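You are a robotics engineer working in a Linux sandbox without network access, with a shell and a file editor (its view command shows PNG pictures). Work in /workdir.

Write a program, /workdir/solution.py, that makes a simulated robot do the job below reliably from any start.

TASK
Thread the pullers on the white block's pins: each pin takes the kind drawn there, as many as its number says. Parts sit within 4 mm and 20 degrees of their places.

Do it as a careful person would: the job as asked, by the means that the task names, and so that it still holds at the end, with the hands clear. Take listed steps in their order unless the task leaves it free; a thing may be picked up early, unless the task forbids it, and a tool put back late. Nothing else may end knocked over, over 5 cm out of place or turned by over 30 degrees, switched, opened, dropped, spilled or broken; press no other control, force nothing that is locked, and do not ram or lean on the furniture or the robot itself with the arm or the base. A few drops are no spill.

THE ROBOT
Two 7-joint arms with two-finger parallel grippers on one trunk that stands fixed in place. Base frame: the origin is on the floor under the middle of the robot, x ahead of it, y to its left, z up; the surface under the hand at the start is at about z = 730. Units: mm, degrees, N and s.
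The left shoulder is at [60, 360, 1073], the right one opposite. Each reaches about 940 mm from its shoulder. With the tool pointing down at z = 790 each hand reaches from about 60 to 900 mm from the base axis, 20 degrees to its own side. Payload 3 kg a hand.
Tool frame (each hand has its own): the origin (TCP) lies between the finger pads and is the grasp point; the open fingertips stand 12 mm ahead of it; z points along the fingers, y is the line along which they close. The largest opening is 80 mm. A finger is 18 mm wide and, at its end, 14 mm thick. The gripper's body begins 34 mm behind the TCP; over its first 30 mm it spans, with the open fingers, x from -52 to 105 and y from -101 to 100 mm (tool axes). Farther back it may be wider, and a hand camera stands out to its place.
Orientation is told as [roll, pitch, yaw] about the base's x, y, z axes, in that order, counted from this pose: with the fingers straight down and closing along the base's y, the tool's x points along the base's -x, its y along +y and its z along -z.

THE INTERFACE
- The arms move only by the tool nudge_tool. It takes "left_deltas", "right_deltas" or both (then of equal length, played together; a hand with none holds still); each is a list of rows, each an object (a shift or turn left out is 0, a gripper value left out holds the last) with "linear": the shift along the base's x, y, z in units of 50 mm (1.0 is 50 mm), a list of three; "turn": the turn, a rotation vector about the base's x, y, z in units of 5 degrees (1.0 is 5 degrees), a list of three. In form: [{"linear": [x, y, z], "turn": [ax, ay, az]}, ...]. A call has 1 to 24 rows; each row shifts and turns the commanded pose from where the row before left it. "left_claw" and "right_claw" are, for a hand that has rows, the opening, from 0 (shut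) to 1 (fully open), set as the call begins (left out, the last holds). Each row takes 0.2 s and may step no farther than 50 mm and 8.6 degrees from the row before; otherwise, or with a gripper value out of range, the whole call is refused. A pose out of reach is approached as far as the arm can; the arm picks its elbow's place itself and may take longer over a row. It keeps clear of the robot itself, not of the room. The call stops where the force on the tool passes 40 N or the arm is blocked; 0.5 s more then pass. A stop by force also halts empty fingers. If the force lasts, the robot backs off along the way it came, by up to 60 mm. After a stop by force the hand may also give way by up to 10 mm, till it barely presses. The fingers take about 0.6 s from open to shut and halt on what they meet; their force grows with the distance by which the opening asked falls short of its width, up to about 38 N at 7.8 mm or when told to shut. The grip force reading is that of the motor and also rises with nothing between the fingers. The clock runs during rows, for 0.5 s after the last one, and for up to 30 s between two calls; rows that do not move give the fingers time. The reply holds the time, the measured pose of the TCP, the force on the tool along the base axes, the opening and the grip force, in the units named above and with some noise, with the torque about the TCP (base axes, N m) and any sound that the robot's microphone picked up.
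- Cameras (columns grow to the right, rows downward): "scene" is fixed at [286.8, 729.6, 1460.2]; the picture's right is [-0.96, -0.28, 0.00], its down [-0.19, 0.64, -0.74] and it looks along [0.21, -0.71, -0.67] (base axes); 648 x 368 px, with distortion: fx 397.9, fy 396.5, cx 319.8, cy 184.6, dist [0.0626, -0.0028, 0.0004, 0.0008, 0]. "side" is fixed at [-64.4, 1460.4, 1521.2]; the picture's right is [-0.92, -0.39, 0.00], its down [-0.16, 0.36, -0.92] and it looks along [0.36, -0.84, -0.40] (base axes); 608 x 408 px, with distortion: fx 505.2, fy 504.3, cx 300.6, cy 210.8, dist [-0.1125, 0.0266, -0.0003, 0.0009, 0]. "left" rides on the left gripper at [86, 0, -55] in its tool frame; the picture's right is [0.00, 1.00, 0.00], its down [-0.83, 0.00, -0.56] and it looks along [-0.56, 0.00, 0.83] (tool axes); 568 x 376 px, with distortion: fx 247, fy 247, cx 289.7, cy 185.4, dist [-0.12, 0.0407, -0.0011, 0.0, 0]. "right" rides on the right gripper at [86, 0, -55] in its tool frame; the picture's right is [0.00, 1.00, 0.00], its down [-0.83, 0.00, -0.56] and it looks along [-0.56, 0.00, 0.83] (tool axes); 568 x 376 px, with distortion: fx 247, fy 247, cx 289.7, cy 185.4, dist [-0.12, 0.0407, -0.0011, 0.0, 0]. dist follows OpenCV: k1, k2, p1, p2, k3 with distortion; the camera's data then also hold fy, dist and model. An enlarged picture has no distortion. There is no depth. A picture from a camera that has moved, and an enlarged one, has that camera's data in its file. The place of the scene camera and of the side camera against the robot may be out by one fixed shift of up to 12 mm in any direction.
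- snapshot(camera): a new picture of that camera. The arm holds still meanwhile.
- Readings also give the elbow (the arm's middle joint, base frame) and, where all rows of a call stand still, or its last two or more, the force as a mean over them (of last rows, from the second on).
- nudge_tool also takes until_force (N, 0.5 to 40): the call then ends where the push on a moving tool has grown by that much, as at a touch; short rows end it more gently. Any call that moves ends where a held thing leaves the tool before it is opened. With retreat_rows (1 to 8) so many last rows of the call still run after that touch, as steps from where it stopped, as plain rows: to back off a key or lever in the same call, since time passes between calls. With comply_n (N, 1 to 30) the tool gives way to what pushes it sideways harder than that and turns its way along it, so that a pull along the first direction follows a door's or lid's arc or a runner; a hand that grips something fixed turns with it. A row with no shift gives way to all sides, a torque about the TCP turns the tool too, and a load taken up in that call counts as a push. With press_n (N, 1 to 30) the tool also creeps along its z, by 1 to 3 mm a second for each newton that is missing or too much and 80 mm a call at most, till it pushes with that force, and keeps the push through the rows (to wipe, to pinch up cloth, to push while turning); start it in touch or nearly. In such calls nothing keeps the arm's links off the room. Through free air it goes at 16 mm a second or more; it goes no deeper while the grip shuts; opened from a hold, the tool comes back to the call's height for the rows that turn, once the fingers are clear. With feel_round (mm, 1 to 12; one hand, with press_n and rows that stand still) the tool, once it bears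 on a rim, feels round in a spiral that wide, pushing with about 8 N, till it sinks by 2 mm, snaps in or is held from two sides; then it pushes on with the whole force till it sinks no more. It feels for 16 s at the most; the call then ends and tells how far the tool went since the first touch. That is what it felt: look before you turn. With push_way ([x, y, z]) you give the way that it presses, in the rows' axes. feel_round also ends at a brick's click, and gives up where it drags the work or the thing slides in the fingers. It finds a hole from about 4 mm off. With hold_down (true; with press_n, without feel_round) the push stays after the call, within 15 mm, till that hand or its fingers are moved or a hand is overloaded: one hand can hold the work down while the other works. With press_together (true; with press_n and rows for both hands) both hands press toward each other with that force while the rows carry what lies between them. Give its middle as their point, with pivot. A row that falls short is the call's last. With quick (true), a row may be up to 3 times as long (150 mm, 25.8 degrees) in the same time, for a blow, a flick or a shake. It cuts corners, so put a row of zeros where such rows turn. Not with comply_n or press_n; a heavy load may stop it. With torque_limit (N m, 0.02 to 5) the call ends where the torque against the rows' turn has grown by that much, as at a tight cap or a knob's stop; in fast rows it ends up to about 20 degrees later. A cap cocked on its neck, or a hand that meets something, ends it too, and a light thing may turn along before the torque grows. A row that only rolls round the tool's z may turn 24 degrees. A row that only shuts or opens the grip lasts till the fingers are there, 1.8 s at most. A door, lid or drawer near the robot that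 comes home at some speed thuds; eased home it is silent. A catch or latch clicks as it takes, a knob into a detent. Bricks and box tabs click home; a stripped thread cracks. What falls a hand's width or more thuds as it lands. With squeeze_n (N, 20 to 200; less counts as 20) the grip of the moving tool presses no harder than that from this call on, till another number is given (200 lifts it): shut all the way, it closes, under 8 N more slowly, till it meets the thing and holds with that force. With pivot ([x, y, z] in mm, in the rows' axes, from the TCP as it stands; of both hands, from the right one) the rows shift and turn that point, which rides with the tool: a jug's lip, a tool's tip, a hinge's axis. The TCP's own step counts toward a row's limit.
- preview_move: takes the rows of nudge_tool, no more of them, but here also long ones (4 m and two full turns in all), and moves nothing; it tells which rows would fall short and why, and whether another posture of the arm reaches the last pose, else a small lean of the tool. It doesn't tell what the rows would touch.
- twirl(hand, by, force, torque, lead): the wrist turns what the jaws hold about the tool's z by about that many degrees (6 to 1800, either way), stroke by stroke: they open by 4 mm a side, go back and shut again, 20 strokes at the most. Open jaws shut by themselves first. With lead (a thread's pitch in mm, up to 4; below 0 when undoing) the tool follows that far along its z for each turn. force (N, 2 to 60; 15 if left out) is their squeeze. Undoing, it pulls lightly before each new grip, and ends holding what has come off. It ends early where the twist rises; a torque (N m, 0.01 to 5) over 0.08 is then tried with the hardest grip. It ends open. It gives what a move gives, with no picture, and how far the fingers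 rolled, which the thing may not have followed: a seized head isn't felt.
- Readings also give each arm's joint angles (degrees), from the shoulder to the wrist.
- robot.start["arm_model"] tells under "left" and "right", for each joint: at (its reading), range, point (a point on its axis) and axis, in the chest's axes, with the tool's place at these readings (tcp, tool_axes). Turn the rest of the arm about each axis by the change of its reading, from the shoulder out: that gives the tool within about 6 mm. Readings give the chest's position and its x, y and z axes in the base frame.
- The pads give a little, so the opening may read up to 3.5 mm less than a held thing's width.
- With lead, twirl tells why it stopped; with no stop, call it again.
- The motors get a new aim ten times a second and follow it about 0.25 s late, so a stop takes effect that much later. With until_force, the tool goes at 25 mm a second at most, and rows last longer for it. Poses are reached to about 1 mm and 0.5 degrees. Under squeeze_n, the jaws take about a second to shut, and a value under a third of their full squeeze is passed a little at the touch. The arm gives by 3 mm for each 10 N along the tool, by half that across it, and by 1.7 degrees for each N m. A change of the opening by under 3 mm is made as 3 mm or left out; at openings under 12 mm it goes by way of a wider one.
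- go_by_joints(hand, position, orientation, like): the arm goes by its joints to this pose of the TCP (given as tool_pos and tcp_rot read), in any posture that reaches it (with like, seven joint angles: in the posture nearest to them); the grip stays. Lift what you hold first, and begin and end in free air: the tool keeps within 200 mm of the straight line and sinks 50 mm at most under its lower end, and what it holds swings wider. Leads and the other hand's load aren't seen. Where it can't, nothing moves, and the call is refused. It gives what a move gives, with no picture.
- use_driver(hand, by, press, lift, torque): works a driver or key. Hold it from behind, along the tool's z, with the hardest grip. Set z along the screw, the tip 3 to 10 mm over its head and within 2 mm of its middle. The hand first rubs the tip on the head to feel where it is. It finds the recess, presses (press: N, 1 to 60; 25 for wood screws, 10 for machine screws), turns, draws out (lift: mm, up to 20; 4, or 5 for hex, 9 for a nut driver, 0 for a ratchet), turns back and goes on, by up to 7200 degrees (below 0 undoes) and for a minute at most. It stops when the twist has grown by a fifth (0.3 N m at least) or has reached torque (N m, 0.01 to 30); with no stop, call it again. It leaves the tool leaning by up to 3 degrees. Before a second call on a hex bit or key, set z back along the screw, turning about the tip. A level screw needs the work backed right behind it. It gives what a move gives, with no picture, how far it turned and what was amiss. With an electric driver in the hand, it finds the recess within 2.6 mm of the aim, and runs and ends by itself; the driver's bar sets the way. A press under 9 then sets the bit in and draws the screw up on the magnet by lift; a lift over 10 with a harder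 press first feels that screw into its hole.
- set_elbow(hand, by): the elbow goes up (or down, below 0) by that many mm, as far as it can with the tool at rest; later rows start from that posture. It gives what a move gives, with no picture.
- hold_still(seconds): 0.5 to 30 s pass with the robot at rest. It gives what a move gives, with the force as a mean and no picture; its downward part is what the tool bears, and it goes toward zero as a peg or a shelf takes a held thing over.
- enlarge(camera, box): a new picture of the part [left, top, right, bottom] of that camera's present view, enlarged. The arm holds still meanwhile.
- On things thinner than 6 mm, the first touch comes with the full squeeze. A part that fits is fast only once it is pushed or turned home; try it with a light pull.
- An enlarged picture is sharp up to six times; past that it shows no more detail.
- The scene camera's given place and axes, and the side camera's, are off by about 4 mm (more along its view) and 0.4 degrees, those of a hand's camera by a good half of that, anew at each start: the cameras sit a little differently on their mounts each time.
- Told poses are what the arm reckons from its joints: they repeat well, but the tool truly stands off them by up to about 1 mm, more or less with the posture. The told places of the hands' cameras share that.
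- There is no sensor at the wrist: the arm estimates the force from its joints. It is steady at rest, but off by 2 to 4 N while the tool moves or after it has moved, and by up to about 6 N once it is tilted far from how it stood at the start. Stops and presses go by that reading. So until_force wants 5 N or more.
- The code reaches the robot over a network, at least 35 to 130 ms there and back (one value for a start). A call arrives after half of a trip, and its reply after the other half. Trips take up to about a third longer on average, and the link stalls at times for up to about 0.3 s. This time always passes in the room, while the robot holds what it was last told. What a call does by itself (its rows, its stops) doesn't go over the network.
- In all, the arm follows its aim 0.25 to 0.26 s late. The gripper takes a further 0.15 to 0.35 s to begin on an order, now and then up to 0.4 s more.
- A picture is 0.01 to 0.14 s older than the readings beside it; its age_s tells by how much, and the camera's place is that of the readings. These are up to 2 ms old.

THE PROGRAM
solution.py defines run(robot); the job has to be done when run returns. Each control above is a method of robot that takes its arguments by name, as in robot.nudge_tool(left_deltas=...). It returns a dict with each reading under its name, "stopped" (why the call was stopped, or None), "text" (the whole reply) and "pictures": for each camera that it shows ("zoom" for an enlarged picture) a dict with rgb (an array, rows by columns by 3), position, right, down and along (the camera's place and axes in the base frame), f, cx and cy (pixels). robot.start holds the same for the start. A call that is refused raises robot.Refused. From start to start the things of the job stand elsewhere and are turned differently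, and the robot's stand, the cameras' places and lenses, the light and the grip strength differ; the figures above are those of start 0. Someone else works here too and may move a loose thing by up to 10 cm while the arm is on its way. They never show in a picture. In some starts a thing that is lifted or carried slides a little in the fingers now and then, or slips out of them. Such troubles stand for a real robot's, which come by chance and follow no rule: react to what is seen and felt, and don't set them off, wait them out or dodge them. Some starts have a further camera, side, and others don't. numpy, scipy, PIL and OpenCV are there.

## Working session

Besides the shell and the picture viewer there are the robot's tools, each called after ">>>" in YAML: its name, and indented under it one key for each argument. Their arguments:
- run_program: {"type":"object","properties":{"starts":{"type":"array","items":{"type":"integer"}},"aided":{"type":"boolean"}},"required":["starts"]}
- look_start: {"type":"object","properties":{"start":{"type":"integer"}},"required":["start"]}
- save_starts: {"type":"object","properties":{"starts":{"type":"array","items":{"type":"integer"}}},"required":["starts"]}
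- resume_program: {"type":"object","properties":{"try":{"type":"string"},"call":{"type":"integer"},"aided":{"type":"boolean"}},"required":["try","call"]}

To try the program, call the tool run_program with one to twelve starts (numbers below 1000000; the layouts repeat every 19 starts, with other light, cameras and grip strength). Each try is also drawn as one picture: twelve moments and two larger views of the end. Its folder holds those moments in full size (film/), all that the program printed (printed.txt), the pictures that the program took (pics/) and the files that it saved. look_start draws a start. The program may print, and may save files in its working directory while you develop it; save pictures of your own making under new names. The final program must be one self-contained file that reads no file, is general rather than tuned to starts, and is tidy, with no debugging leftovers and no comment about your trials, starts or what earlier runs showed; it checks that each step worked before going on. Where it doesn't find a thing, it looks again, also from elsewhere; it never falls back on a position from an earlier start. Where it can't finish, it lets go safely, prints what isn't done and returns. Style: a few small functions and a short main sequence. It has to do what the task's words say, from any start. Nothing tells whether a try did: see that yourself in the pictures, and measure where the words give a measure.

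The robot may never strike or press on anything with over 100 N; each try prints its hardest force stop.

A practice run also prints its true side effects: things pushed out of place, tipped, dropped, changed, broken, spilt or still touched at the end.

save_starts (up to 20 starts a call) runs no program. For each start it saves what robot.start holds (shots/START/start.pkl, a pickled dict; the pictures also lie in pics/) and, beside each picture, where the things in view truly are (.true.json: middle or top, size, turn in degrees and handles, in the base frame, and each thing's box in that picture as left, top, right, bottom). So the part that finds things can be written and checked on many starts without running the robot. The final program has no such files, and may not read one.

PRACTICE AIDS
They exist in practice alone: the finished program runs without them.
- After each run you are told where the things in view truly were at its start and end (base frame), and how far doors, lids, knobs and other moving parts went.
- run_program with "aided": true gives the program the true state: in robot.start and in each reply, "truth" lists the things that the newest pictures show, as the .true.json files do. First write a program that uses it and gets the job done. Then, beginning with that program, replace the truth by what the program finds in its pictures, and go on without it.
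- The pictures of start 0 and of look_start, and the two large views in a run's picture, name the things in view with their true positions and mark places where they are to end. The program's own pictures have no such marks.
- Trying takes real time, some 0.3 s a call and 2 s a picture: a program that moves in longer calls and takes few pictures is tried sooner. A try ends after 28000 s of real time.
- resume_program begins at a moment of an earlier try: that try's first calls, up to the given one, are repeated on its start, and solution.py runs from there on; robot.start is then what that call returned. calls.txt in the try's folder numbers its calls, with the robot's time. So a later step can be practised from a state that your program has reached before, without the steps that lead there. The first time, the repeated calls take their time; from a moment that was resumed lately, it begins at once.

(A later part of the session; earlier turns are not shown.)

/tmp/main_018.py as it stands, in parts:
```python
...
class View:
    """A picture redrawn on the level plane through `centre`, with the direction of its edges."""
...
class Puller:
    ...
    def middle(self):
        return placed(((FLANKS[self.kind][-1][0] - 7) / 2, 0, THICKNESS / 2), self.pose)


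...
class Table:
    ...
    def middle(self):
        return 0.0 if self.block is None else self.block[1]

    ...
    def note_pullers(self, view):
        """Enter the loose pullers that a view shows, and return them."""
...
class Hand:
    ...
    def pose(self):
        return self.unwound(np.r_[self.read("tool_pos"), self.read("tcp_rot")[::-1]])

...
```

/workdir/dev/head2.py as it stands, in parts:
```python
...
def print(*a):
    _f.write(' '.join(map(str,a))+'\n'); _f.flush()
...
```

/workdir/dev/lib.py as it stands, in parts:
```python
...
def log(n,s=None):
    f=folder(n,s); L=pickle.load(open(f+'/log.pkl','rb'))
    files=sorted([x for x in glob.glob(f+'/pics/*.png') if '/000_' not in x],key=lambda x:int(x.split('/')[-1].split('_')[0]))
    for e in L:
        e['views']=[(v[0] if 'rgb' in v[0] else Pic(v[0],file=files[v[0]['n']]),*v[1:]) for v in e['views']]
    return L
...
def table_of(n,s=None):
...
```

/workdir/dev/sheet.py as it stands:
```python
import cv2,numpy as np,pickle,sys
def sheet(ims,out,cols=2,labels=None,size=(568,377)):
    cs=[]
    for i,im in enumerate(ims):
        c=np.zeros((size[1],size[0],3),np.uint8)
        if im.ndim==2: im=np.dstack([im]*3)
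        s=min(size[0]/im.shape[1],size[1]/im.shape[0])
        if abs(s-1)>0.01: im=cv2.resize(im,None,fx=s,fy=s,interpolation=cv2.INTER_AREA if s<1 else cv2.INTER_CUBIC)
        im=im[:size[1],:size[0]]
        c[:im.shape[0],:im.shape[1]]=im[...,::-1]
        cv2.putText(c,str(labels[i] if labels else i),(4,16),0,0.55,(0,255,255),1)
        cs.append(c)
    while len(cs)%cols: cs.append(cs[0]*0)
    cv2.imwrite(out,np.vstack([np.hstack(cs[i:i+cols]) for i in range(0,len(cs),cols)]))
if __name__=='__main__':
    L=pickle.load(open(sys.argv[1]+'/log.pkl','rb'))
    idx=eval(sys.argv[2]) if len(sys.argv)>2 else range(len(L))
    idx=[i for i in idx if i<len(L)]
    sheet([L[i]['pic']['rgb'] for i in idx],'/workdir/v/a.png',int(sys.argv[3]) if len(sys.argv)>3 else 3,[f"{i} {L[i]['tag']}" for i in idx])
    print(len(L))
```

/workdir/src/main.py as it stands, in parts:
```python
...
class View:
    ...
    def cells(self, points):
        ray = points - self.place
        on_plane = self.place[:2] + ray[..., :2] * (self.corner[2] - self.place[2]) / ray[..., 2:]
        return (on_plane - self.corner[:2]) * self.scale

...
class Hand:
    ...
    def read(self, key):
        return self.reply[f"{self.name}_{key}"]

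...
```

```bash
cd /workdir; sed -n 930,1360p src/main.py
```

```text
    cost = (np.hypot((x - 16) / 2, 2 * y) + abs(pitch) + 2 * abs(roll) + strain.clip(min=0)
            + 0.01 * abs(hand.twist(poses) - hand.twist(hand.pose)) + RNG.uniform(0, 2 * puller.tries, len(x)))
    usable = np.flatnonzero((strain < 9) & ((abs(y) < 6) | (lean(poses) == 0)) & ((y == 0) | (roll == 0)))
    poses, clear = poses[usable[np.argsort(cost[usable])]], poses[:0]
    while len(poses) and len(clear) < 200:
        poses, clear = poses[400:], np.r_[clear, passable(hand, poses[:400], wide)]
    return clear


def drag_ways(hand, puller, chart):
    """Straight ways that lead a puller to where it is easier to take, best first.

    Each comes as its shifts, and the shift at which a leaning puller drops off its rest.
    """
    table, outline, lengths = hand.table, puller.outline(0), np.arange(0, 240, 6)
    high = chart > outline[:, 2].min() + 3
    headings = np.radians(np.arange(0, 360, 7.5))
    shifts = np.c_[np.cos(headings), np.sin(headings), 0 * headings][:, None] * lengths[:, None]
    middles = puller.middle() + shifts
    gaps = table.lookup(depth_in(~high) - depth_in(high), outline + shifts[:, :, None]).min(2)
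    depths = placed(middles, inverse(table.board))[..., 0]
    safe = depths > min(depths[0, 0], -BOARD_HALF[0] - FREE_IN_FRONT) - 1
    free = np.logical_and.accumulate(safe & (gaps > min(gaps[0, 0], 3) - 1.5), axis=1)
    wide, takable = cv2.dilate(chart, disc(5)), np.zeros(free.shape, bool)
    for x, flip, pitch in grid((EYE_TO_GRIP, 22), (0, 180), span(16, 8)):
        untried = free & ~takable
        tip = np.r_[placed((x, 0, 0), puller.pose)[:2], outline[:, 2].min(), puller.pose[3] + flip, pitch, 0]
        poses = compose(tip, np.array([0, 0, FINGERTIP + 3, 0, 0, 0])) + np.pad(shifts[untried], ((0, 0), (0, 3)))
        takable[untried] = hand.reaches(poses) & (table.lowest(wide, poses, np.full(len(poses), 28)) < poses[:, 2])
    distance = np.linalg.norm((middles - hand.shoulder)[..., :2], axis=-1)
    headroom = table.lookup(depth_in(chart < BLOCK_TOP), middles).clip(max=110)
    worth = 20 * takable + gaps.clip(max=12) + headroom / 10 - (distance - 760).clip(min=0) / 6 - 0.05 * lengths
    worth[~free | (lengths < 12)] = -np.inf
    return [(shifts[i, 1:worth[i].argmax() + 1], shifts[i, (gaps[i] > 0).argmax()])
            for i in np.argsort(-worth.max(1)) if free[i, 2]]


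def plan_drag(hand, puller, chart):
    """Where to press on a puller and by what shift to draw it, with the hand clear of all else; or None."""
    wide = cv2.dilate(chart, disc(2))
    clear, floor = presses(hand, puller, wide), puller.outline(0)[:, 2].min()
    for shifts, drop in drag_ways(hand, puller, chart) if len(clear) else ():
        fitting, plan = clear, None
        for count, shift in enumerate(shifts, 1):
            fitting = shifted(passable(hand, shifted(fitting, *shift), wide), *-shift)
            if not len(fitting):
                break
            plan = (fitting[0], shift) if count >= min(3, len(shifts)) else None
        fallen = Puller(puller.kind, at_height(shifted(puller.pose, *drop), floor) * (1, 1, 1, 1, 0, 0))
        if plan and (lean(puller.pose) < 6 or puller.tries > 4 or len(presses(hand, fallen, wide)) > 50):
            return plan
    return None


def free_spot(hand, kind, held):
    """A pose in which a hand lays its puller down in the open, from where it can be threaded."""
    table, chart = hand.table, hand.table.obstacles()
    room = depth_in(cv2.morphologyEx(chart, cv2.MORPH_GRADIENT, disc(1)) == 0)
    spots = placed(level(grid(span(130, 13), span(390, 13)), 0), table.board)
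    spots[:, 2] = table.lookup(chart, spots)
    spots = np.c_[spots, 0 * spots][(table.lookup(room, spots) > 30) & (spots[:, 2] <= TRAY_FLOOR)]
    takers = [(taker, flip) for taker in (hand, hand.other) for flip in (0, 180) if pin_for(taker, kind, flip)]
    wide, options = cv2.dilate(chart, disc(8)), []
    for yaw in range(0, 360, 30):
        lying = compose(np.array([0, 0, 0, yaw, 0, 0]), np.array([-17, 0, 0, 0, 0, 0]))
        laying = compose(lying, inverse(held))
        laying[4:] = laying[4:].clip((-24, -5), (24, 5))
        laying[:3] = placed((17, 0, 0), lying) - placed(placed((17, 0, 0), held), np.r_[0, 0, 0, laying[3:]])
        poses = spots + laying
        cost = (0.02 * np.linalg.norm((poses - hand.pose)[:, :2], axis=1) + 0.02 * abs(hand.twist(poses) - hand.twist(hand.pose))
                - table.lookup(room, spots).clip(0, 55) + 100)
        for taker, flip in takers:
            taking = spots + compose(lying, np.array([EYE_TO_GRIP, 0, FINGERTIP, flip, 0, 0]))
            turned = [taker.reaches(taking + (30, 0, 0, turn, 0, 0)) for turn in (-25, 25)]
            cost -= 50 * (turned[0] & turned[1] & (cost > 0)) * (1 + (taker is hand))
        options += [(cost[i], poses[i], spots[i] + lying) for i in np.flatnonzero(hand.reaches(poses))]
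    for _, pose, lying in sorted(options, key=lambda option: option[0]):
        trials = np.array([pose, compose(lying, np.array([EYE_TO_GRIP, 0, FINGERTIP, 0, 0, 0])),
                           compose(lying, np.array([EYE_TO_GRIP, 0, FINGERTIP, 180, 0, 0]))])
        openings = np.array([hand.read("finger_gap") + 12, 34, 34])
        if (table.lowest(wide, trials, openings) < table.lowest(np.broadcast_to(lying[2], wide.shape), trials, openings) + 1).all():
            return pose, lying
    return None


# Handling

def look_around(hand, puller, point):
    """Look for a lost puller round a point; keep it on the list only if it turns up."""
    point = np.r_[point[:2], TRAY_FLOOR]
    follow_block(hand)
    view = hand.aim(point, 120, 340) and hand.view(point, 140)
    if not view or not hand.table.find_again(puller, view):
        hand.table.pullers.remove(puller)
    keep("around", [view] * bool(view), found=puller in hand.table.pullers)  #D


def inspect(hand, puller):
    """Look closely at how a puller lies; tell whether it is still there."""
    table = hand.table
    hand.take_over()
    if not hand.aim(puller.middle(), 45, 180):
        return False
    above = hand.view(puller.middle(), 55)
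    if not table.find_again(puller, above):
        keep("missing", [above], puller.kind, puller.pose)  #D
        return False
    edges, eye = PULLERS[puller.kind], above.cells(placed((0, 0, THICKNESS), puller.pose))
    floor = np.median(table.lookup(table.heights, puller.outline()))
    flat = np.r_[above.world(eye, floor + THICKNESS)[:2], floor, puller.pose[3], 0, 0]
    flat, flat_score = refine([above], edges, flat, (0.6, 0.6, 0, 2, 0, 0))
    ground = table.lookup(cv2.dilate(table.obstacles(but=puller), disc(6)), placed(edges[:, :3], flat))
    puller.pose = flat
    keep("above", [above], puller.kind, flat, score=flat_score, ground=np.ptp(ground))  #D
    if (np.ptp(ground) > 0 or flat_score < 0.5 or puller.misses) and hand.aim(puller.middle(), 40, 170, least_slant=0.35):
        aslant = hand.view(puller.middle(), 45)
        tilted, score = fit_tilted([above, aslant], edges, eye, flat)
        again, again_score = refine([aslant], edges, flat, (0.7, 0.7, 0, 1, 0, 0))
        if np.linalg.norm((again - flat)[:2]) > 2 or (flat_score + again_score) / 2 < score - 0.01:
            puller.pose = tilted
        keep("inspect", [above, aslant], puller.kind, tilted, score=score, floor=floor, flat=(flat_score + again_score) / 2, off=np.linalg.norm((again - flat)[:2]), chose="flat" if puller.pose is flat else "TILTED")  #D
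    return True


def fit_tilted(views, edges, eye, flat):
    """The best pose, and its score, with the eye anywhere on its ray in the first view."""
    starts = []
    for roll in span(50, 25):
        options = grid(flat[2] + np.arange(-8, 36, 2), flat[3] + span(4, 4), span(45, 7.5), roll + span(8, 8))
        poses = np.c_[[views[0].world(eye, z) for z in options[:, 0]], options[:, 1:]]
        poses[:, :3] -= THICKNESS * turns(poses)[:, :, 2]
        starts += list(poses[np.argsort(-match(views, edges, poses, 0.8))[:2]])
    return max((refine(views, edges, pose, (1, 1, 1.2, 2, 4, 7)) for pose in starts), key=lambda fit: fit[1])


def come_over(hand, pose, opening, puller):
    """Bring the hand over a pose at a puller; return the pose put right by a last look, or None."""
    hand.take_over()
    hover = hovering(pose)
    hand.travel(hover, opening)
    view = hand.view(puller.middle(), 35, past_fingers=True)
    seen, score = refine([view], PULLERS[puller.kind], puller.pose, (1.2, 1.2, 0, 1.5, 0, 0))
    keep("hover", [view], puller.kind, seen, score=score, by=(seen - puller.pose)[[0, 1, 3]])  #D
    if score > 0.4 and np.linalg.norm((seen - puller.pose)[:2]) < 4:
        pose, puller.pose = shifted(pose, *(seen - puller.pose)[:2]), seen
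    elif hand.table.in_sight(view.place, puller.outline()[::6, None]).all():
        return None
    hand.settle(at_height(pose, hover[2] - 10))
    return pose


def pick(grasp, puller):
    """Take a puller and lift it; return its pose in the hand, or None."""
    hand, held = grasp.hand, None
    pose = come_over(hand, grasp.pose, grasp.opening, puller)
    if pose is None:
        return None
    if hand.touch(pose[2] + 0.8):
        dbg("   TOUCHED", wrapped(hand.pose - pose), hand.read("force"))  #D
        hand.move(shifted(hand.pose, z=1))
    if hand.pose[2] < pose[2] + 4:
        hand.grip(grasp.width - 10 if grasp.width > 25 else 0)
        dbg("   shut", hand.read("finger_gap"), grasp.width, hand.read("finger_force"), wrapped(hand.pose - pose))  #D
        if hand.holds() and abs(hand.read("finger_gap") - grasp.width + 1) < 5:
            held = compose(inverse(hand.pose), puller.pose)
        else:
            hand.grip(grasp.opening)
    hand.move(shifted(hand.pose, z=30), step=10)
    return held


def drag(hand, puller, chart):
    """Draw a puller that the fingers can't get round into the open; tell whether there was a way."""
    plan = plan_drag(hand, puller, chart)
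    dbg("   DRAG", *(plan or ["none"]))  #D
    pose = plan and come_over(hand, plan[0], 0, puller)
    if pose is None:
        return False
    if hand.touch(pose[2] - 6) and hand.pose[2] < pose[2] + 6:
        start = hand.pose
        for _ in range(3):
            if hand.move(shifted(hand.pose, z=-4), shifted(start, *plan[1][:2], -4), step=3, until_force=22):
                break
            dbg("   drag stopped", hand.pose - start, hand.reply["stopped"][:90])  #D
        dbg("   dragged", wrapped(start - pose), hand.pose - start, hand.read("force"))  #D
        puller.pose, puller.misses = shifted(puller.pose, *(hand.pose - start)[:2]), 0
    hand.move(shifted(hand.pose, z=30), step=10)
    return True


def see_held(hand, kind, held):
    """The puller's pose in the hand, checked by the camera, or None if it has slid too far."""
    expected = compose(hand.pose, held)
    view = hand.view(Puller(kind, expected).middle(), 33, past_fingers=True)
    pose, score = refine([view], PULLERS[kind], expected, (1.5, 1, 0, 4, 0, 0))
    seen = compose(inverse(hand.pose), pose)
    keep("held", [view], kind, seen, score=score, by=wrapped(seen - held)[[0, 1, 3]], prior=held, hand=hand.pose, name=hand.name, gap=hand.read("finger_gap"))  #D
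    if score < 0.35 or abs(seen[0] - held[0]) > 4.5:
        dbg("   SLID")  #D
        return None
    return shifted(seen, x=(held[0] - seen[0]) / 2)


def see_pin(hand, pin, held, within):
    """A pin's next seat by this hand's own camera, from the digit beside it; None if that isn't there."""
    pose = compose(pin.pose, inverse(held * (1, 1, 1, 1, 0, 0)))
    camera = pin.digit + placed((-38, 0, 0), np.r_[0, 0, 0, pose[3:]])
    pose = at_height(shifted(pose, *(camera - placed(hand.camera, pose))), PIN_TOP + FINGERTIP + 25)
    hand.travel(shifted(pose, x=-1.4 * max(0, hand.strain(pose))))
    view = hand.view(pin.digit, 30)
    keep("digit", [view], pose=pin.pose, marks=[(np.round(ink.mean(0) - pin.digit, 1)[:2].tolist(), round(len(ink) / view.scale ** 2), read_digit(ink, pin.pose), pin.wanted) for ink in blue_marks(view)])  #D
    for ink in blue_marks(view):
        shift = ink.mean(0) - pin.digit
        if np.linalg.norm(shift) < within and read_digit(ink, pin.pose) == pin.wanted:
            return shifted(pin.seat(pin.count), *shift[:2])
    dbg("   NO DIGIT")  #D
    return None


def see_seated(hand, pin, seat):
    """Tell whether a puller is seen lying on its seat."""
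    view = hand.view(Puller(pin.kind, seat).middle(), 35, past_fingers=True)
    pose, score = refine([view], PULLERS[pin.kind], seat, (1, 1, 0, 3, 0, 0))
    keep("seated", [view], pin.kind, pose, score=score, off=(pose - seat)[[0, 1, 3]])  #D
    return score > 0.35 and np.linalg.norm((pose - seat)[:2]) < 4 and abs(pose[3] - seat[3]) < 12


def lower_on_pin(hand, goal, over):
    """Go down from over a pin, giving way to it; tell whether the puller got down to its seat."""
    hand.settle(over)
    dbg("   over", wrapped(hand.pose - over), truth_near(hand))  #D
    for _ in range(5):
        hand.move(at_height(hand.pose, goal[2] - 1.5), step=1.4, until_force=6)
        dbg("   threading", wrapped(hand.pose - goal), hand.read("force"), hand.read("finger_gap"), (hand.reply["stopped"] or "")[28:70])  #D
        if not goal[2] + 1.5 < hand.pose[2] < over[2] - 7 or not hand.holds():
            break
        hand.move(shifted(hand.pose, *np.multiply(hand.read("force")[:2], 0.12)))
    return hand.pose[2] < goal[2] + 3


def thread(hand, pin, held):
    """Bring the held puller's eye down over its pin and let go; tell whether it sits right."""
    seat = see_pin(hand, pin, held, 4)
    if seat is None:
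        follow_block(hand)
        seat = see_pin(hand, pin, held, 8)
    held = None if seat is None else see_held(hand, pin.kind, held)
    if held is None:
        return False
    for offset in (0, 2.5, -2.5):
        goal = compose(seat, inverse(shifted(held, x=offset) * (1, 1, 1, 1, 0, 0)))
        over = shifted(goal, z=PIN_TOP + 4 - seat[2])
        if lower_on_pin(hand, goal, over):
            hand.grip(hand.read("finger_gap") + 12)
            hand.move(at_height(hand.pose, over[2] + 15), step=10)
            return see_seated(hand, pin, seat)
        hand.move(at_height(hand.pose, over[2]), step=5)
        if not hand.holds():
            break
    return False


def set_down(hand, puller, held):
    """Lay the held puller down where it is easy to take again; tell whether it got there."""
    pose, lying = free_spot(hand, puller.kind, held) or (compose(puller.pose, inverse(held)), puller.pose)
    dbg("   set down", pose, lying)  #D
    try:
        hand.travel(shifted(pose, z=35))
    except Blocked:
        if hand.holds():
            raise
        return False
    hand.touch(pose[2])
    hand.grip(hand.read("finger_gap") + 10)
    hand.move(shifted(pose, z=40))
    puller.pose = lying
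    return True


def feel_stack(hand, pin):
    """Count the pullers on a pin by touching the top one."""
    hand.take_over()
    poses = np.array([compose(pin.pose, np.array([20, 0, FINGERTIP, yaw, 0, 0])) for yaw in (0, 180)])
    pose = poses[hand.reaches(poses).argmax()]
    hand.travel(shifted(pose, z=35), 0)
    hand.grip(0)
    hand.touch(pose[2] + pin.wanted * THICKNESS + 3)
    hand.move(shifted(pose, z=-2), step=1.2, until_force=6)
    dbg("   FELT", pin.kind, pin.count, hand.pose[2] - pose[2])  #D
    pin.count, pin.in_doubt = max(0, round((hand.pose[2] - pose[2]) / THICKNESS)), False
    hand.move(shifted(pose, z=40))
    hand.table.redraw()
    if pin.count > pin.wanted:
        hand.table.pullers.append(Puller(pin.kind, pin.seat(pin.count - 1)))


def deliver(grasp, puller, held):
    """Put the held puller on its pin, or else down in the open; look for it if it gets lost."""
    hand, table = grasp.hand, grasp.hand.table
    table.pullers.remove(puller)
    try:
        if grasp.pin and hand.holds() and thread(hand, grasp.pin, held):
            grasp.pin.count += 1
            table.redraw()
            return
    except Blocked as trouble:
        print(f"Threading was cut short: {trouble}")
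        dbg("   BLOCKED", trouble, hand.pose, hand.read("finger_gap"))  #D
    laid = hand.holds() and set_down(hand, puller, held)
    table.pullers.append(puller)
    if not laid:
        dbg("   LOST", hand.pose)  #D
        table.doubt(hand.pose)
        look_around(hand, puller, hand.pose)


def fetch(table, hands, puller):
    """Bring one puller a step on: onto its pin if a hand can so take it, else into the open."""
    puller.tries += 1
    hand = nearer(hands, puller.middle())
    dbg("FETCH", puller.kind, puller.middle(), "try", puller.tries, hand.name)  #D
    if not inspect(hand, puller):
        look_around(hand, puller, puller.middle())
        return
    table.doubt(puller.middle())
    chart = table.obstacles(but=puller)
    grasp = min(filter(None, (plan_grasp(each, puller, chart) for each in (hand, hand.other))),
                key=lambda grasp: grasp.cost + 8 * (grasp.hand is not hand), default=None)
    shaky = grasp is None or puller.misses > 1 or (grasp.cost > 50 and puller.tries < 3 and lean(puller.pose) == 0)
    if (shaky and any(drag(each, puller, chart) for each in (hand, hand.other))) or grasp is None:
        return
    dbg("   grasp", grasp.hand.name, grasp.pose, grasp.width, grasp.opening, grasp.cost, "direct" if grasp.pin else "indirect")  #D
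    held = pick(grasp, puller)
    if held is None:
        dbg("   PICK FAILED")  #D
        puller.misses += 1
    else:
        puller.misses = 0
        deliver(grasp, puller, held)


def next_puller(table):
    """The next puller to fetch: any astray on the block, then kind by kind across the table."""
    kinds = list(FLANKS)
    wanted = [puller for puller in table.pullers
              if puller.tries < 12 and (table.open_pins(puller.kind) or table.on_block(puller.middle()))]
    return min(wanted, default=None, key=lambda puller: (
        puller.tries // 5, not table.on_block(puller.middle()), kinds.index(puller.kind),
        puller.pose[1] * (-1) ** kinds.index(puller.kind)))


def fill_pins(table, hands):
    """Fetch pullers till no known one is of use."""
    for _ in range(90):
        puller, doubtful = next_puller(table), [pin for pin in table.pins if pin.in_doubt]
        try:
            if doubtful and not (puller and table.on_block(puller.middle())):
                feel_stack(nearer(hands, doubtful[0].digit), doubtful[0])
            elif puller:
                fetch(table, hands, puller)
            else:
                return
        except Blocked as trouble:
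            print(f"A move was cut short: {trouble}")
            dbg("   BLOCKED IN LOOP", trouble, hands[0].pose, hands[1].pose)  #D
            if any(hand.holds() for hand in hands):
                raise


def check_block(table, hands):
    """Look the block over once more; tell whether every pin is full and nothing lies askew on it."""
    hand = nearer(hands, table.block[:3])
    follow_block(hand)
    for y in (-70, 70):
        target = placed((0, y, BLOCK_TOP), table.block)
        if hand.aim(target, 90, 250, (0, 180)):
            view = hand.view(target, np.array([100, 110]))
            table.note_pullers(view)
            keep("end", [view], left=len(table.pullers))  #D
    return next_puller(table) is None and all(pin.count == pin.wanted for pin in table.pins)


def get_ready(table, hands):
    """Find the block, set both cameras right and read the pins; tell whether that worked."""
    return any(find_block(table, hands) and all(any(calibrate(hand, table) for _ in range(3)) for hand in hands[::-1])
               and read_pins(hands[0], table) for _ in range(3))


def do_job(table, hands):
    """Survey the table and fill the pins, again from other places while pullers are missing."""
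    for offset in ((0, 0), (60, 90), (-40, -80)):
        survey(table, hands, offset)
        dump(table, hands)  #D
        fill_pins(table, hands)
        if check_block(table, hands):
            return


def let_go(hand):
    """Lower whatever the hand still holds onto what is beneath, and withdraw."""
    try:
        if hand.holds():
            hand.move(at_height(hand.pose, TABLE_TOP + FINGERTIP), step=4, until_force=6)
            hand.grip(hand.read("finger_gap") + 12)
        hand.park()
    except (Blocked, hand.robot.Refused) as trouble:
        print(f"The {hand.name} hand did not get to its rest: {trouble}")


def run(robot):
    table = Table()
    hands = [Hand(robot, name, table) for name in ("left", "right")]
    hands[0].other, hands[1].other = hands[1], hands[0]
    try:
        if get_ready(table, hands):
            do_job(table, hands)
        else:
            print("Not done: the block and its numbers could not be made out.")
    except (Blocked, robot.Refused) as trouble:
        print(f"Stopped early: {trouble}")
        dbg("   STOPPED EARLY", trouble)  #D
    dbg("END", [(pin.count, pin.wanted) for pin in table.pins], sum(pin.count for pin in table.pins))  #D
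    for hand in sorted(hands, key=lambda hand: hand.parked):
        let_go(hand)
    for pin in table.pins:
        if pin.count != pin.wanted:
            print(f"Not done: a pin for {pin.kind} pullers holds {pin.count} of {pin.wanted}.")
```

```bash
cd /workdir; cat dev/lib.py; cat /tmp/t7.py; cat dev/dbg.py; cat dev/sum.py; diff /tmp/main_018.py src/main.py
```

```text
import sys,pickle,glob,re,cv2,numpy as np
sys.path[:0]=['/workdir/src','/workdir/dev']
import main as M
from main import *
from sheet import sheet
M.dbg=lambda *a:None; M.keep=lambda *a,**k:None
np.set_printoptions(precision=2,suppress=True,linewidth=170)
def folder(n,s=None):
    return sorted(glob.glob(f'/workdir/runs/{int(n):03d}_start{"*" if s is None else s}'))[0]
class Pic(dict):
    def __missing__(p,k):
        if k!='rgb': raise KeyError(k)
        p[k]=cv2.imread(p['file'])[...,::-1].copy(); return p[k]
def log(n,s=None):
    f=folder(n,s); L=pickle.load(open(f+'/log.pkl','rb'))
    files=sorted([x for x in glob.glob(f+'/pics/*.png') if '/000_' not in x],key=lambda x:int(x.split('/')[-1].split('_')[0]))
    for e in L:
        e['views']=[(v[0] if 'rgb' in v[0] else Pic(v[0],file=files[v[0]['n']]),*v[1:]) for v in e['views']]
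    return L
def show(n,s,idx,out='/workdir/v/a.png',cols=4,size=(380,380),raw=False):
    L=log(n,s); ims=[]; lab=[]
    for i in idx:
        e=L[i]
        for a in e['views']:
            v=View(*a); im=v.rgb
            if raw: im=a[0]['rgb']
            elif e['kind'] and e['pose'] is not None: im=draw(v,PULLERS[e['kind']],compose(e['hand'],e['pose']) if 'hand' in e else e['pose'])
            ims.append(im); lab.append(f"{s}:{i} {e['tag']}")
    if out: sheet(ims,out,cols,lab,size=size)
    return ims,lab
def draw(v,edges,pose,im=None,col=(255,0,0),k=1,r=12):
    if im is None: im=cv2.resize(v.rgb,None,fx=k,fy=k,interpolation=cv2.INTER_CUBIC)
    e=edges[edges[:,6]==0] if edges.shape[1]>6 else edges
    for x,y in (v.cells(placed(e[:,:3],pose))+.5)*k-.5:
        if abs(x)<1e4 and abs(y)<1e4: cv2.circle(im,(int(x*16),int(y*16)),r,col,-1,cv2.LINE_AA,4)
    return im
def table_of(n,s=None):
    d=pickle.load(open(folder(n,s)+'/table.pkl','rb'))
    t=Table()
    t.block,t.board,t.card=d['block'],d['board'],d['card']
    t.clutter=np.unpackbits(d['clutter']).reshape(Table.SHAPE)
    F=lambda C,p:C(**{k:v for k,v in p.items() if k in C.__dataclass_fields__}); t.pins=[F(Pin,p) for p in d['pins']]; t.pullers=[F(Puller,p) for p in d['pullers']]
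    t.redraw()
    class R: start=d['start']
    hands=[Hand(R,n,t) for n in('left','right')]
    for h,e in zip(hands,d['errors']): h.error=e
    hands[0].other,hands[1].other=hands[::-1]
    return t,hands
import sys; sys.path.insert(0,'/workdir/dev')
from lib import *
L=log(18,122); ims=[];lab=[]
for i in (65,90,93,137,140,152,158,161,167,170):
    e=L[i]; v=View(*e['views'][0]); im=v.rgb.copy()
    cells=eye_cells(v); out=[]
    for c in cells:
        p=identify(v,[v.world(c,735)-(0,0,5)]); out.append((p.kind,p.pose.round(),round(float(p.quality),2))); cv2.circle(im,tuple(map(int,c)),3,(255,0,0),-1)
    p,s=refine([v],PULLERS[e['kind']],e['pose'],(1,1,1,3,6,12))
    print(i,e['kind'],out,'| direct',p.round(),round(s,2),round(float(quality(v,e['kind'],p)),2))
    ims.append(im);lab.append(str(i))
sheet(ims,'v/a.png',5,lab,size=(300,300))
import pickle as _pickle, traceback as _tb, time as _time
_LOG=[]; _OUT=[]; _N=[0,0.,0]; _CAP=[2400]; _TRUTH=[[]]; _ELB=[1e9,-1e9]
class _TimeUp(BaseException): pass
def _fmt(a):
    if isinstance(a,np.ndarray): return '['+' '.join(f'{x:.1f}' for x in a.ravel())+']'
    if isinstance(a,(float,np.floating)): return f'{a:.2f}'
    return str(a)
def dbg(*a):
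    if _OUT: _OUT[0].write(f'{_N[0]:4d} {_N[1]:6.1f} '+' '.join(map(_fmt,a))+'\n'); _OUT[0].flush()
def keep(tag,views,kind=None,pose=None,**more):
    if not _OUT: return
    dbg(f'  #{len(_LOG)} {tag}',kind,pose,*[x for k,v in more.items() if k!='hand' for x in (k,v)])
    _LOG.append(dict(tag=tag,kind=kind,pose=None if pose is None else np.array(pose),call=_N[0],views=[({k:x for k,x in v.args[0].items() if k!='rgb'},*v.args[1:]) for v in views],**more))
def dump(table,hands):
    import os
    if not os.path.exists('table.pkl'):
        st=dict(hands[0].robot.start); st['pictures']={k:st['pictures'][k] for k in('left','right')}
        _pickle.dump(dict(block=table.block,board=table.board,card=table.card,clutter=np.packbits(table.clutter),pins=[dict(vars(p)) for p in table.pins],pullers=[dict(vars(p)) for p in table.pullers],errors=[h.error for h in hands],start=st),open('table.pkl','wb'))
def truth_near(hand):
    t=_TRUTH[0]
    if isinstance(t,dict): t=t.get('things',[])
    if not t: return ''
    try:
        e=min(t,key=lambda e:np.linalg.norm(np.array(e.get('centre',(0,0,0)))-hand.pose[:3]))
        return f"truth {e['name'][:4]} {_fmt(placed(np.array(e['centre'],float),inverse(hand.pose)))} yaw {wrapped(e.get('yaw',0)-hand.pose[3]):.1f} tilt {e.get('tilt')}"
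    except Exception as x: return repr(x)
class _Spy:
    def __init__(s,robot): s._r=robot; s.start=robot.start; s.Refused=robot.Refused
    def __getattr__(s,name):
        def call(**kw):
            _N[0]+=1
            if _N[1]>_CAP[0]: raise _TimeUp()
            r=getattr(s._r,name)(**kw); _N[1]=r.get('time_s',_N[1])
            if r.get('truth'): _TRUTH[0]=r['truth']
            if 'right_elbow' in r: _ELB[0]=min(_ELB[0],r['right_elbow'][1]); _ELB[1]=max(_ELB[1],r['left_elbow'][1])
            for p in (r.get('pictures') or {}).values(): p['n']=_N[2]; _N[2]+=1
            odd=[l for l in r['text'].split('\n') if any(w in l for w in('reach','sound','hear','thud','left the','leaves','blocked','limit','slip','slid')) and 'every row' not in l]
            if odd:
                h='left' if 'left_deltas' in kw or kw.get('hand')=='left' else 'right'
                dbg('    !',name,' | '.join(odd)[:200],r.get(h+'_tool_pos'),r.get(h+'_tcp_rot'),r.get(h+'_joint angles'))
            return r
        return call
_run=run
def run(robot):
    _OUT.append(open('out.txt','w'))
    try: _run(_Spy(robot))
    except _TimeUp: dbg('TIME UP')
    except Exception:
        dbg(_tb.format_exc()); raise
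    finally:
        dbg('cpu',_time.process_time(),'elbows',*_ELB); _pickle.dump(_LOG,open('log.pkl','wb'))
import sys,glob,re
n=int(sys.argv[1]); only=sys.argv[2:]
fs=sorted(glob.glob(f'/workdir/runs/{n:03d}_start*'),key=lambda f:int(f.split('start')[-1]))
keys=['FETCH','indirect','TILTED','DRAG','missing','PICK FAILED','TOUCHED','SLID','NO DIGIT','BLOCKED','LOST','FELT','limit','out of reach','Traceback','MOVED','elbow ','drag stopped','TIME UP','STOPPED EARLY']
for f in fs:
    try: t=open(f+'/out.txt').read()
    except: print(f,'no out'); continue
    end=[l for l in t.split('\n') if ' END ' in l]
    last=t.strip().split('\n')[-1]
    print(f.split('start')[-1].rjust(3),'done',end[0].split()[-1] if end else '??',' '.join(last.split()[:7]),'|',', '.join(f'{k} {t.count(k)}' for k in keys if k in t),'| found',re.findall(r'survey None None found (\d+)',t))
85a86,92
> def hovering(poses):
>     """The poses from which these are approached."""
>     over = shifted(poses, z=40)
>     over[..., 2] = over[..., 2].clip(min=BLOCK_TOP + FINGERTIP + 8)
>     return over
> 
> 
297c304,305
<     ink = image / cv2.morphologyEx(image, cv2.MORPH_CLOSE, np.ones((int(16 * view.scale) | 1,) * 2))
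---
>     window = np.ones((int(16 * view.scale) | 1,) * 2)
>     ink = image / cv2.morphologyEx(image, cv2.MORPH_CLOSE, window)
299c307,308
<     labels, _ = ndimage.label((ink[..., 0] < 0.6) & (blueness > 0.05))
---
>     blueness *= ink[..., 0] < 0.6
>     labels, _ = ndimage.label(blueness > np.maximum(0.05, 0.3 * cv2.dilate(blueness, window)))
336,337c345
<     """The puller that fits best with its eye at one of these places."""
<     poses = np.array([(*eye, *turn) for eye in eyes for turn in grid(range(0, 360, 6), (0, -20, 20), (0, -33, 33))])
---
>     """The puller that fits best with its eye's top at one of these places; steep ones are tried last."""
339,343c347,357
<     for kind, edges in PULLERS.items():
<         start = poses[view.match(edges, poses, 0.8).argmax()]
<         pose, score = refine([view], edges, start, (0.7, 0.7, 0, 3, 8, 12), 9, 90)
<         fits.append((score, Puller(kind, pose, quality(view, kind, pose))))
<     return max(fits, key=lambda fit: fit[0])[1]
---
>     for rolls in ((0, -18, 18), (-45, -33), (33, 45)):
>         poses = np.array([(*eye, *turn) for eye in eyes for turn in grid(range(0, 360, 6), (0, -20, 20), rolls)])
>         poses[:, :3] -= (THICKNESS - 1) * turns(poses)[:, :, 2] + (0, 0, 1)
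>         for kind, edges in PULLERS.items():
>             start = poses[view.match(edges, poses, 0.8).argmax()]
>             pose, score = refine([view], edges, start, (0.7, 0.7, 0, 3, 8, 9), 9, 90)
>             fits.append((score, Puller(kind, pose, quality(view, kind, pose))))
>         best = max(fits, key=lambda fit: fit[0])[1]
>         if best.quality > 0.55:
>             break
>     return best
468c482
<             puller = identify(view, [view.world(cell, z + THICKNESS) - (0, 0, THICKNESS) for z in floors])
---
>             puller = identify(view, [view.world(cell, z + THICKNESS) for z in floors])
725c739,741
<             table.block, score = search(views, BLOCK, (*np.median(marks, 0)[:2], 0, 0, 0, 0), (100, 130, 45), (5, 5, 2.5))
---
>             about = (*np.median(marks, 0)[:2], 0, 0, 0, 0)
>             table.block, score = max((search([view], BLOCK, about, (100, 130, 45), (5, 5, 2.5)) for view in views[-2:]),
>                                      key=lambda fit: fit[1])
776c792
<         table.block = refine([view], BLOCK, table.block, (3, 3, 0, 1, 0, 0))[0]
---
>         table.block = search([view], BLOCK, table.block, (30, 40, 4), (2, 2, 1))[0]
807,809c823,828
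<         block, score = refine([view], BLOCK, block, (2, 2, 0, 1, 0, 0))
<         keep("follow", [view], None, block, score=score, by=(block - table.block)[[0, 1, 3]])  #D
<         if score > 0.3 and abs(placed(BLOCK[:, :3], block) - placed(BLOCK[:, :3], table.block)).max() > 3.5:
---
>         block = refine([view], BLOCK, block, (2, 2, 0, 1, 0, 0))[0]
>         digits = np.array([pin.digit for pin in table.pins])
>         moved = placed(digits, compose(block, inverse(table.block)))
>         agreeing = sum(np.linalg.norm(moved - ink.mean(0), axis=1).min() < 4 for ink in blue_marks(view))
>         keep("follow", [view], None, block, agreeing=agreeing, by=(block - table.block)[[0, 1, 3]])  #D
>         if agreeing > len(digits) / 2 and abs(moved - digits).max() > 3:
881,882c900,902
<     cost += hand.strain(poses).clip(min=0)
<     usable = np.flatnonzero((hand.strain(poses) < 9) & (abs(across[:, 2]) < 0.4) & (abs(offset) < 6.2 - abs(pitch) / 8))
---
>     strain = np.maximum(hand.strain(poses), hand.strain(hovering(poses)))
>     cost += strain.clip(min=0)
>     usable = np.flatnonzero((strain < 9) & (abs(across[:, 2]) < 0.4) & (abs(offset) < 6.2 - abs(pitch) / 8))
909c929
<     strain = hand.strain(poses)
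---
>     strain = np.maximum(hand.strain(poses), hand.strain(hovering(poses)))
1048c1068
<     hover = at_height(pose, max(pose[2] + 40, BLOCK_TOP + FINGERTIP + 8))
---
>     hover = hovering(pose)
1116c1136
<     camera = pin.digit + placed((-50, 0, 0), np.r_[0, 0, 0, pose[3:]])
---
>     camera = pin.digit + placed((-38, 0, 0), np.r_[0, 0, 0, pose[3:]])
```

```bash
cd /workdir; export OMP_NUM_THREADS=1; sed -i 's/v.world(c,735)-(0,0,5)/v.world(c,735)/' /tmp/t7.py; time python3 /tmp/t7.py
cat > /tmp/t8.py <<'EOF'
import sys,time; sys.path.insert(0,'/workdir/dev')
from lib import *
import importlib.util
spec=importlib.util.spec_from_file_location('old','/tmp/main_018.py'); O=importlib.util.module_from_spec(spec); sys.modules['old']=O; spec.loader.exec_module(O)
n=int(sys.argv[1])
for s in map(int,sys.argv[2:]):
    L=log(n,s); t,h=table_of(n,s)
    e=[e for e in L if e['tag']=='survey'][0]
    old=list(t.pullers); t.pullers=[]
    t0=time.process_time()
    for a in e['views']: t.note_pullers(View(*a))
    dt=time.process_time()-t0
    new=t.pullers
    extra=[p for p in new if not any(np.linalg.norm((p.middle()-q.middle())[:2])<6 and p.kind==q.kind for q in old)]
    gone=[p for p in old if not any(np.linalg.norm((p.middle()-q.middle())[:2])<6 and p.kind==q.kind for q in new)]
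    print(s,len(old),len(new),round(dt,1),'minq',np.round(sorted(p.quality for p in new)[:3],2),'extra',[(p.kind,p.pose.round().tolist(),round(float(p.quality),2)) for p in extra],'gone',[(p.kind,p.pose.round().tolist(),round(float(p.quality),2)) for p in gone],flush=True)
EOF
(timeout 500 python3 /tmp/t8.py 18 15 27 34 119 120 121 > /tmp/a.txt 2>&1 &) ; timeout 500 python3 /tmp/t8.py 18 122 123 124 125 127; sleep 20; cat /tmp/a.txt
```

```text
65 teardrop [('teardrop', array([626., 303., 731.,  12.,  -1.,  50.]), 0.1), ('teardrop', array([582., 310., 731., 132.,  43.,   6.]), 0.22), ('ribbed', array([573., 311., 731.,  91.,  49.,   6.]), 0.22), ('ribbed', array([589., 317., 730., 191.,  49.,   3.]), 0.19), ('ribbed', array([590., 319., 731., 141.,  48.,  -5.]), 0.2), ('ribbed', array([567., 321., 730.,  32.,  49.,   7.]), 0.24), ('teardrop', array([585., 331., 731., 220.,  32.,  13.]), 0.22), ('teardrop', array([626., 342., 731., 353.,  -6., -46.]), 0.05)] | direct [572. 329. 744. 329.  44.  -4.] 0.24 0.23
90 teardrop [('teardrop', array([ 725., -150.,  731.,  263.,   -8.,  -43.]), 0.31)] | direct [ 730. -150.  737.  260.    7.   28.] 0.43 0.42
93 teardrop [('ribbed', array([ 724., -178.,  731.,   88.,   14.,   30.]), 0.16), ('ribbed', array([ 724., -175.,  731.,   87.,   28.,   27.]), 0.13), ('teardrop', array([ 726., -151.,  731.,  263.,   -9.,  -43.]), 0.35)] | direct [ 728. -151.  732.  258.    4.   -0.] 0.41 0.23
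137 long [('long', array([726., -96., 731.,  90.,  -5.,  43.]), 0.47)] | direct [727. -95. 732.  90.  -8.   6.] 0.37 0.3
140 long [('long', array([726., -97., 731.,  89.,   1.,  44.]), 0.47)] | direct [726. -96. 736.  90.   1.  45.] 0.56 0.52
152 long [('long', array([726., -96., 731.,  90.,  -5.,  43.]), 0.46)] | direct [727. -96. 734.  90.  -3.   4.] 0.39 0.3
158 long [('long', array([725., -96., 731.,  89.,  -1.,  49.]), 0.46)] | direct [725. -96. 736.  90.  -3.  49.] 0.5 0.41
161 long [('long', array([725., -96., 731.,  90.,  -5.,  46.]), 0.49)] | direct [725. -96. 735.  90.  -2.  48.] 0.54 0.52
167 long [('long', array([402., 379., 730., 262., -12., -10.]), 0.11)] | direct [404. 382. 744.   8.   1. -50.] 0.26 0.28
170 long [('long', array([725., -96., 731.,  90.,  -4.,  47.]), 0.39)] | direct [727. -96. 730.  93.   8.   1.] 0.34 0.3
122 19 20 7.6 minq [0.4  0.5  0.53] extra [('long', [725.0, -95.0, 731.0, 91.0, -0.0, 43.0], 0.54)] gone []
123 20 20 10.5 minq [0.58 0.6  0.6 ] extra [] gone []
124 20 20 10.6 minq [0.45 0.51 0.53] extra [] gone []
125 20 20 10.4 minq [0.49 0.5  0.54] extra [] gone []
127 20 20 11.1 minq [0.51 0.54 0.59] extra [] gone []
15 20 20 12.9 minq [0.5  0.51 0.53] extra [] gone []
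27 20 22 11.9 minq [0.33 0.36 0.38] extra [('ribbed', [315.0, -355.0, 731.0, 51.0, 18.0, -39.0], 0.38), ('ribbed', [531.0, -43.0, 784.0, 98.0, 43.0, 11.0], 0.33)] gone []
34 20 20 10.1 minq [0.56 0.58 0.6 ] extra [] gone []
119 20 20 8.3 minq [0.57 0.57 0.59] extra [] gone []
120 20 20 11.1 minq [0.45 0.48 0.57] extra [] gone []
121 21 21 13.0 minq [0.33 0.53 0.54] extra [] gone []
real	0m2.328s
user	0m2.261s
sys	0m0.076s
```

```bash
cd /workdir; export OMP_NUM_THREADS=1; cat > /tmp/t9.py <<'EOF'
import sys,time; sys.path.insert(0,'/workdir/dev')
from lib import *
L=log(18,27); t,h=table_of(18,27)
e=[e for e in L if e['tag']=='survey'][0]
ims=[];lab=[]
for pt in ((315,-355,735),(531,-43,789)):
    for i,a in enumerate(e['views']):
        v=View(*a); c=v.cells(np.array(pt,float))
        if (c>20).all() and (c<np.array(v.valid.shape[::-1])-20).all():
            w=View(a[0],a[1],np.array(pt,float),45,6); ims.append(w.rgb); lab.append(f'{i} {pt}')
sheet(ims,'v/a.png',4,lab,size=(380,380))
EOF
python3 /tmp/t9.py; ls runs/018_start27
```

```text
calls.txt
film
film.png
log.pkl
out.txt
pics
printed.txt
solution.py
table.pkl
```

View /workdir/v/a.png

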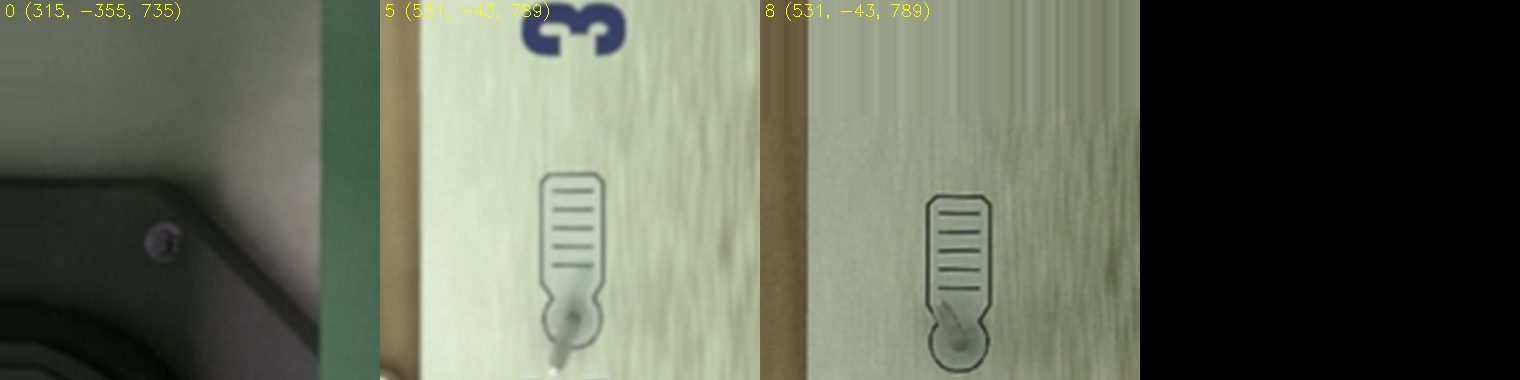

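```bash
cd /workdir; python3 - <<'EOF'
import glob,re,ast,collections
C=collections.Counter()
for f in sorted(glob.glob('runs/01[5-8]_start*/out.txt')):
    for l in open(f):
        if ' digit None' in l and 'marks' in l:
            m=ast.literal_eval(l.split('marks')[1].strip())
            near=[x for x in m if abs(x[0][0])<8 and abs(x[0][1])<8]
            if not near: C['none',f.split('/')[1]]+=1
            elif near[0][2]!=near[0][3]: C['wrong',f.split('/')[1]]+=1
            else: C['ok']+=1
print(C)
for f in sorted(glob.glob('runs/01[1-8]_start*/out.txt')):
    t=open(f).read()
    p=re.findall(r' pin (\w+) (\d) ',t)
    k=collections.Counter()
    for a,b in p: k[a]+=int(b)
    if dict(k)!={'ribbed':8,'teardrop':6,'long':6}: print(f,len(p),dict(k))
EOF
awk 'length>120 && !/#D$/ {print FILENAME":"NR": "length}' src/main.py; python3 -m pyflakes src/main.py 2>&1 | grep -v "dbg\|keep\|dump\|truth_near" | head
```

```text
Counter({'ok': 673, ('none', '018_start126'): 66})
runs/011_start4/out.txt 0 {}
runs/014_start1/out.txt 0 {}
src/main.py:292: 127
src/main.py:333: 130
src/main.py:473: 122
src/main.py:514: 128
src/main.py:522: 125
src/main.py:756: 144
src/main.py:897: 132
src/main.py:999: 129
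src/main.py:1010: 132
src/main.py:1044: 122
python3.13: No module named pyflakes
```

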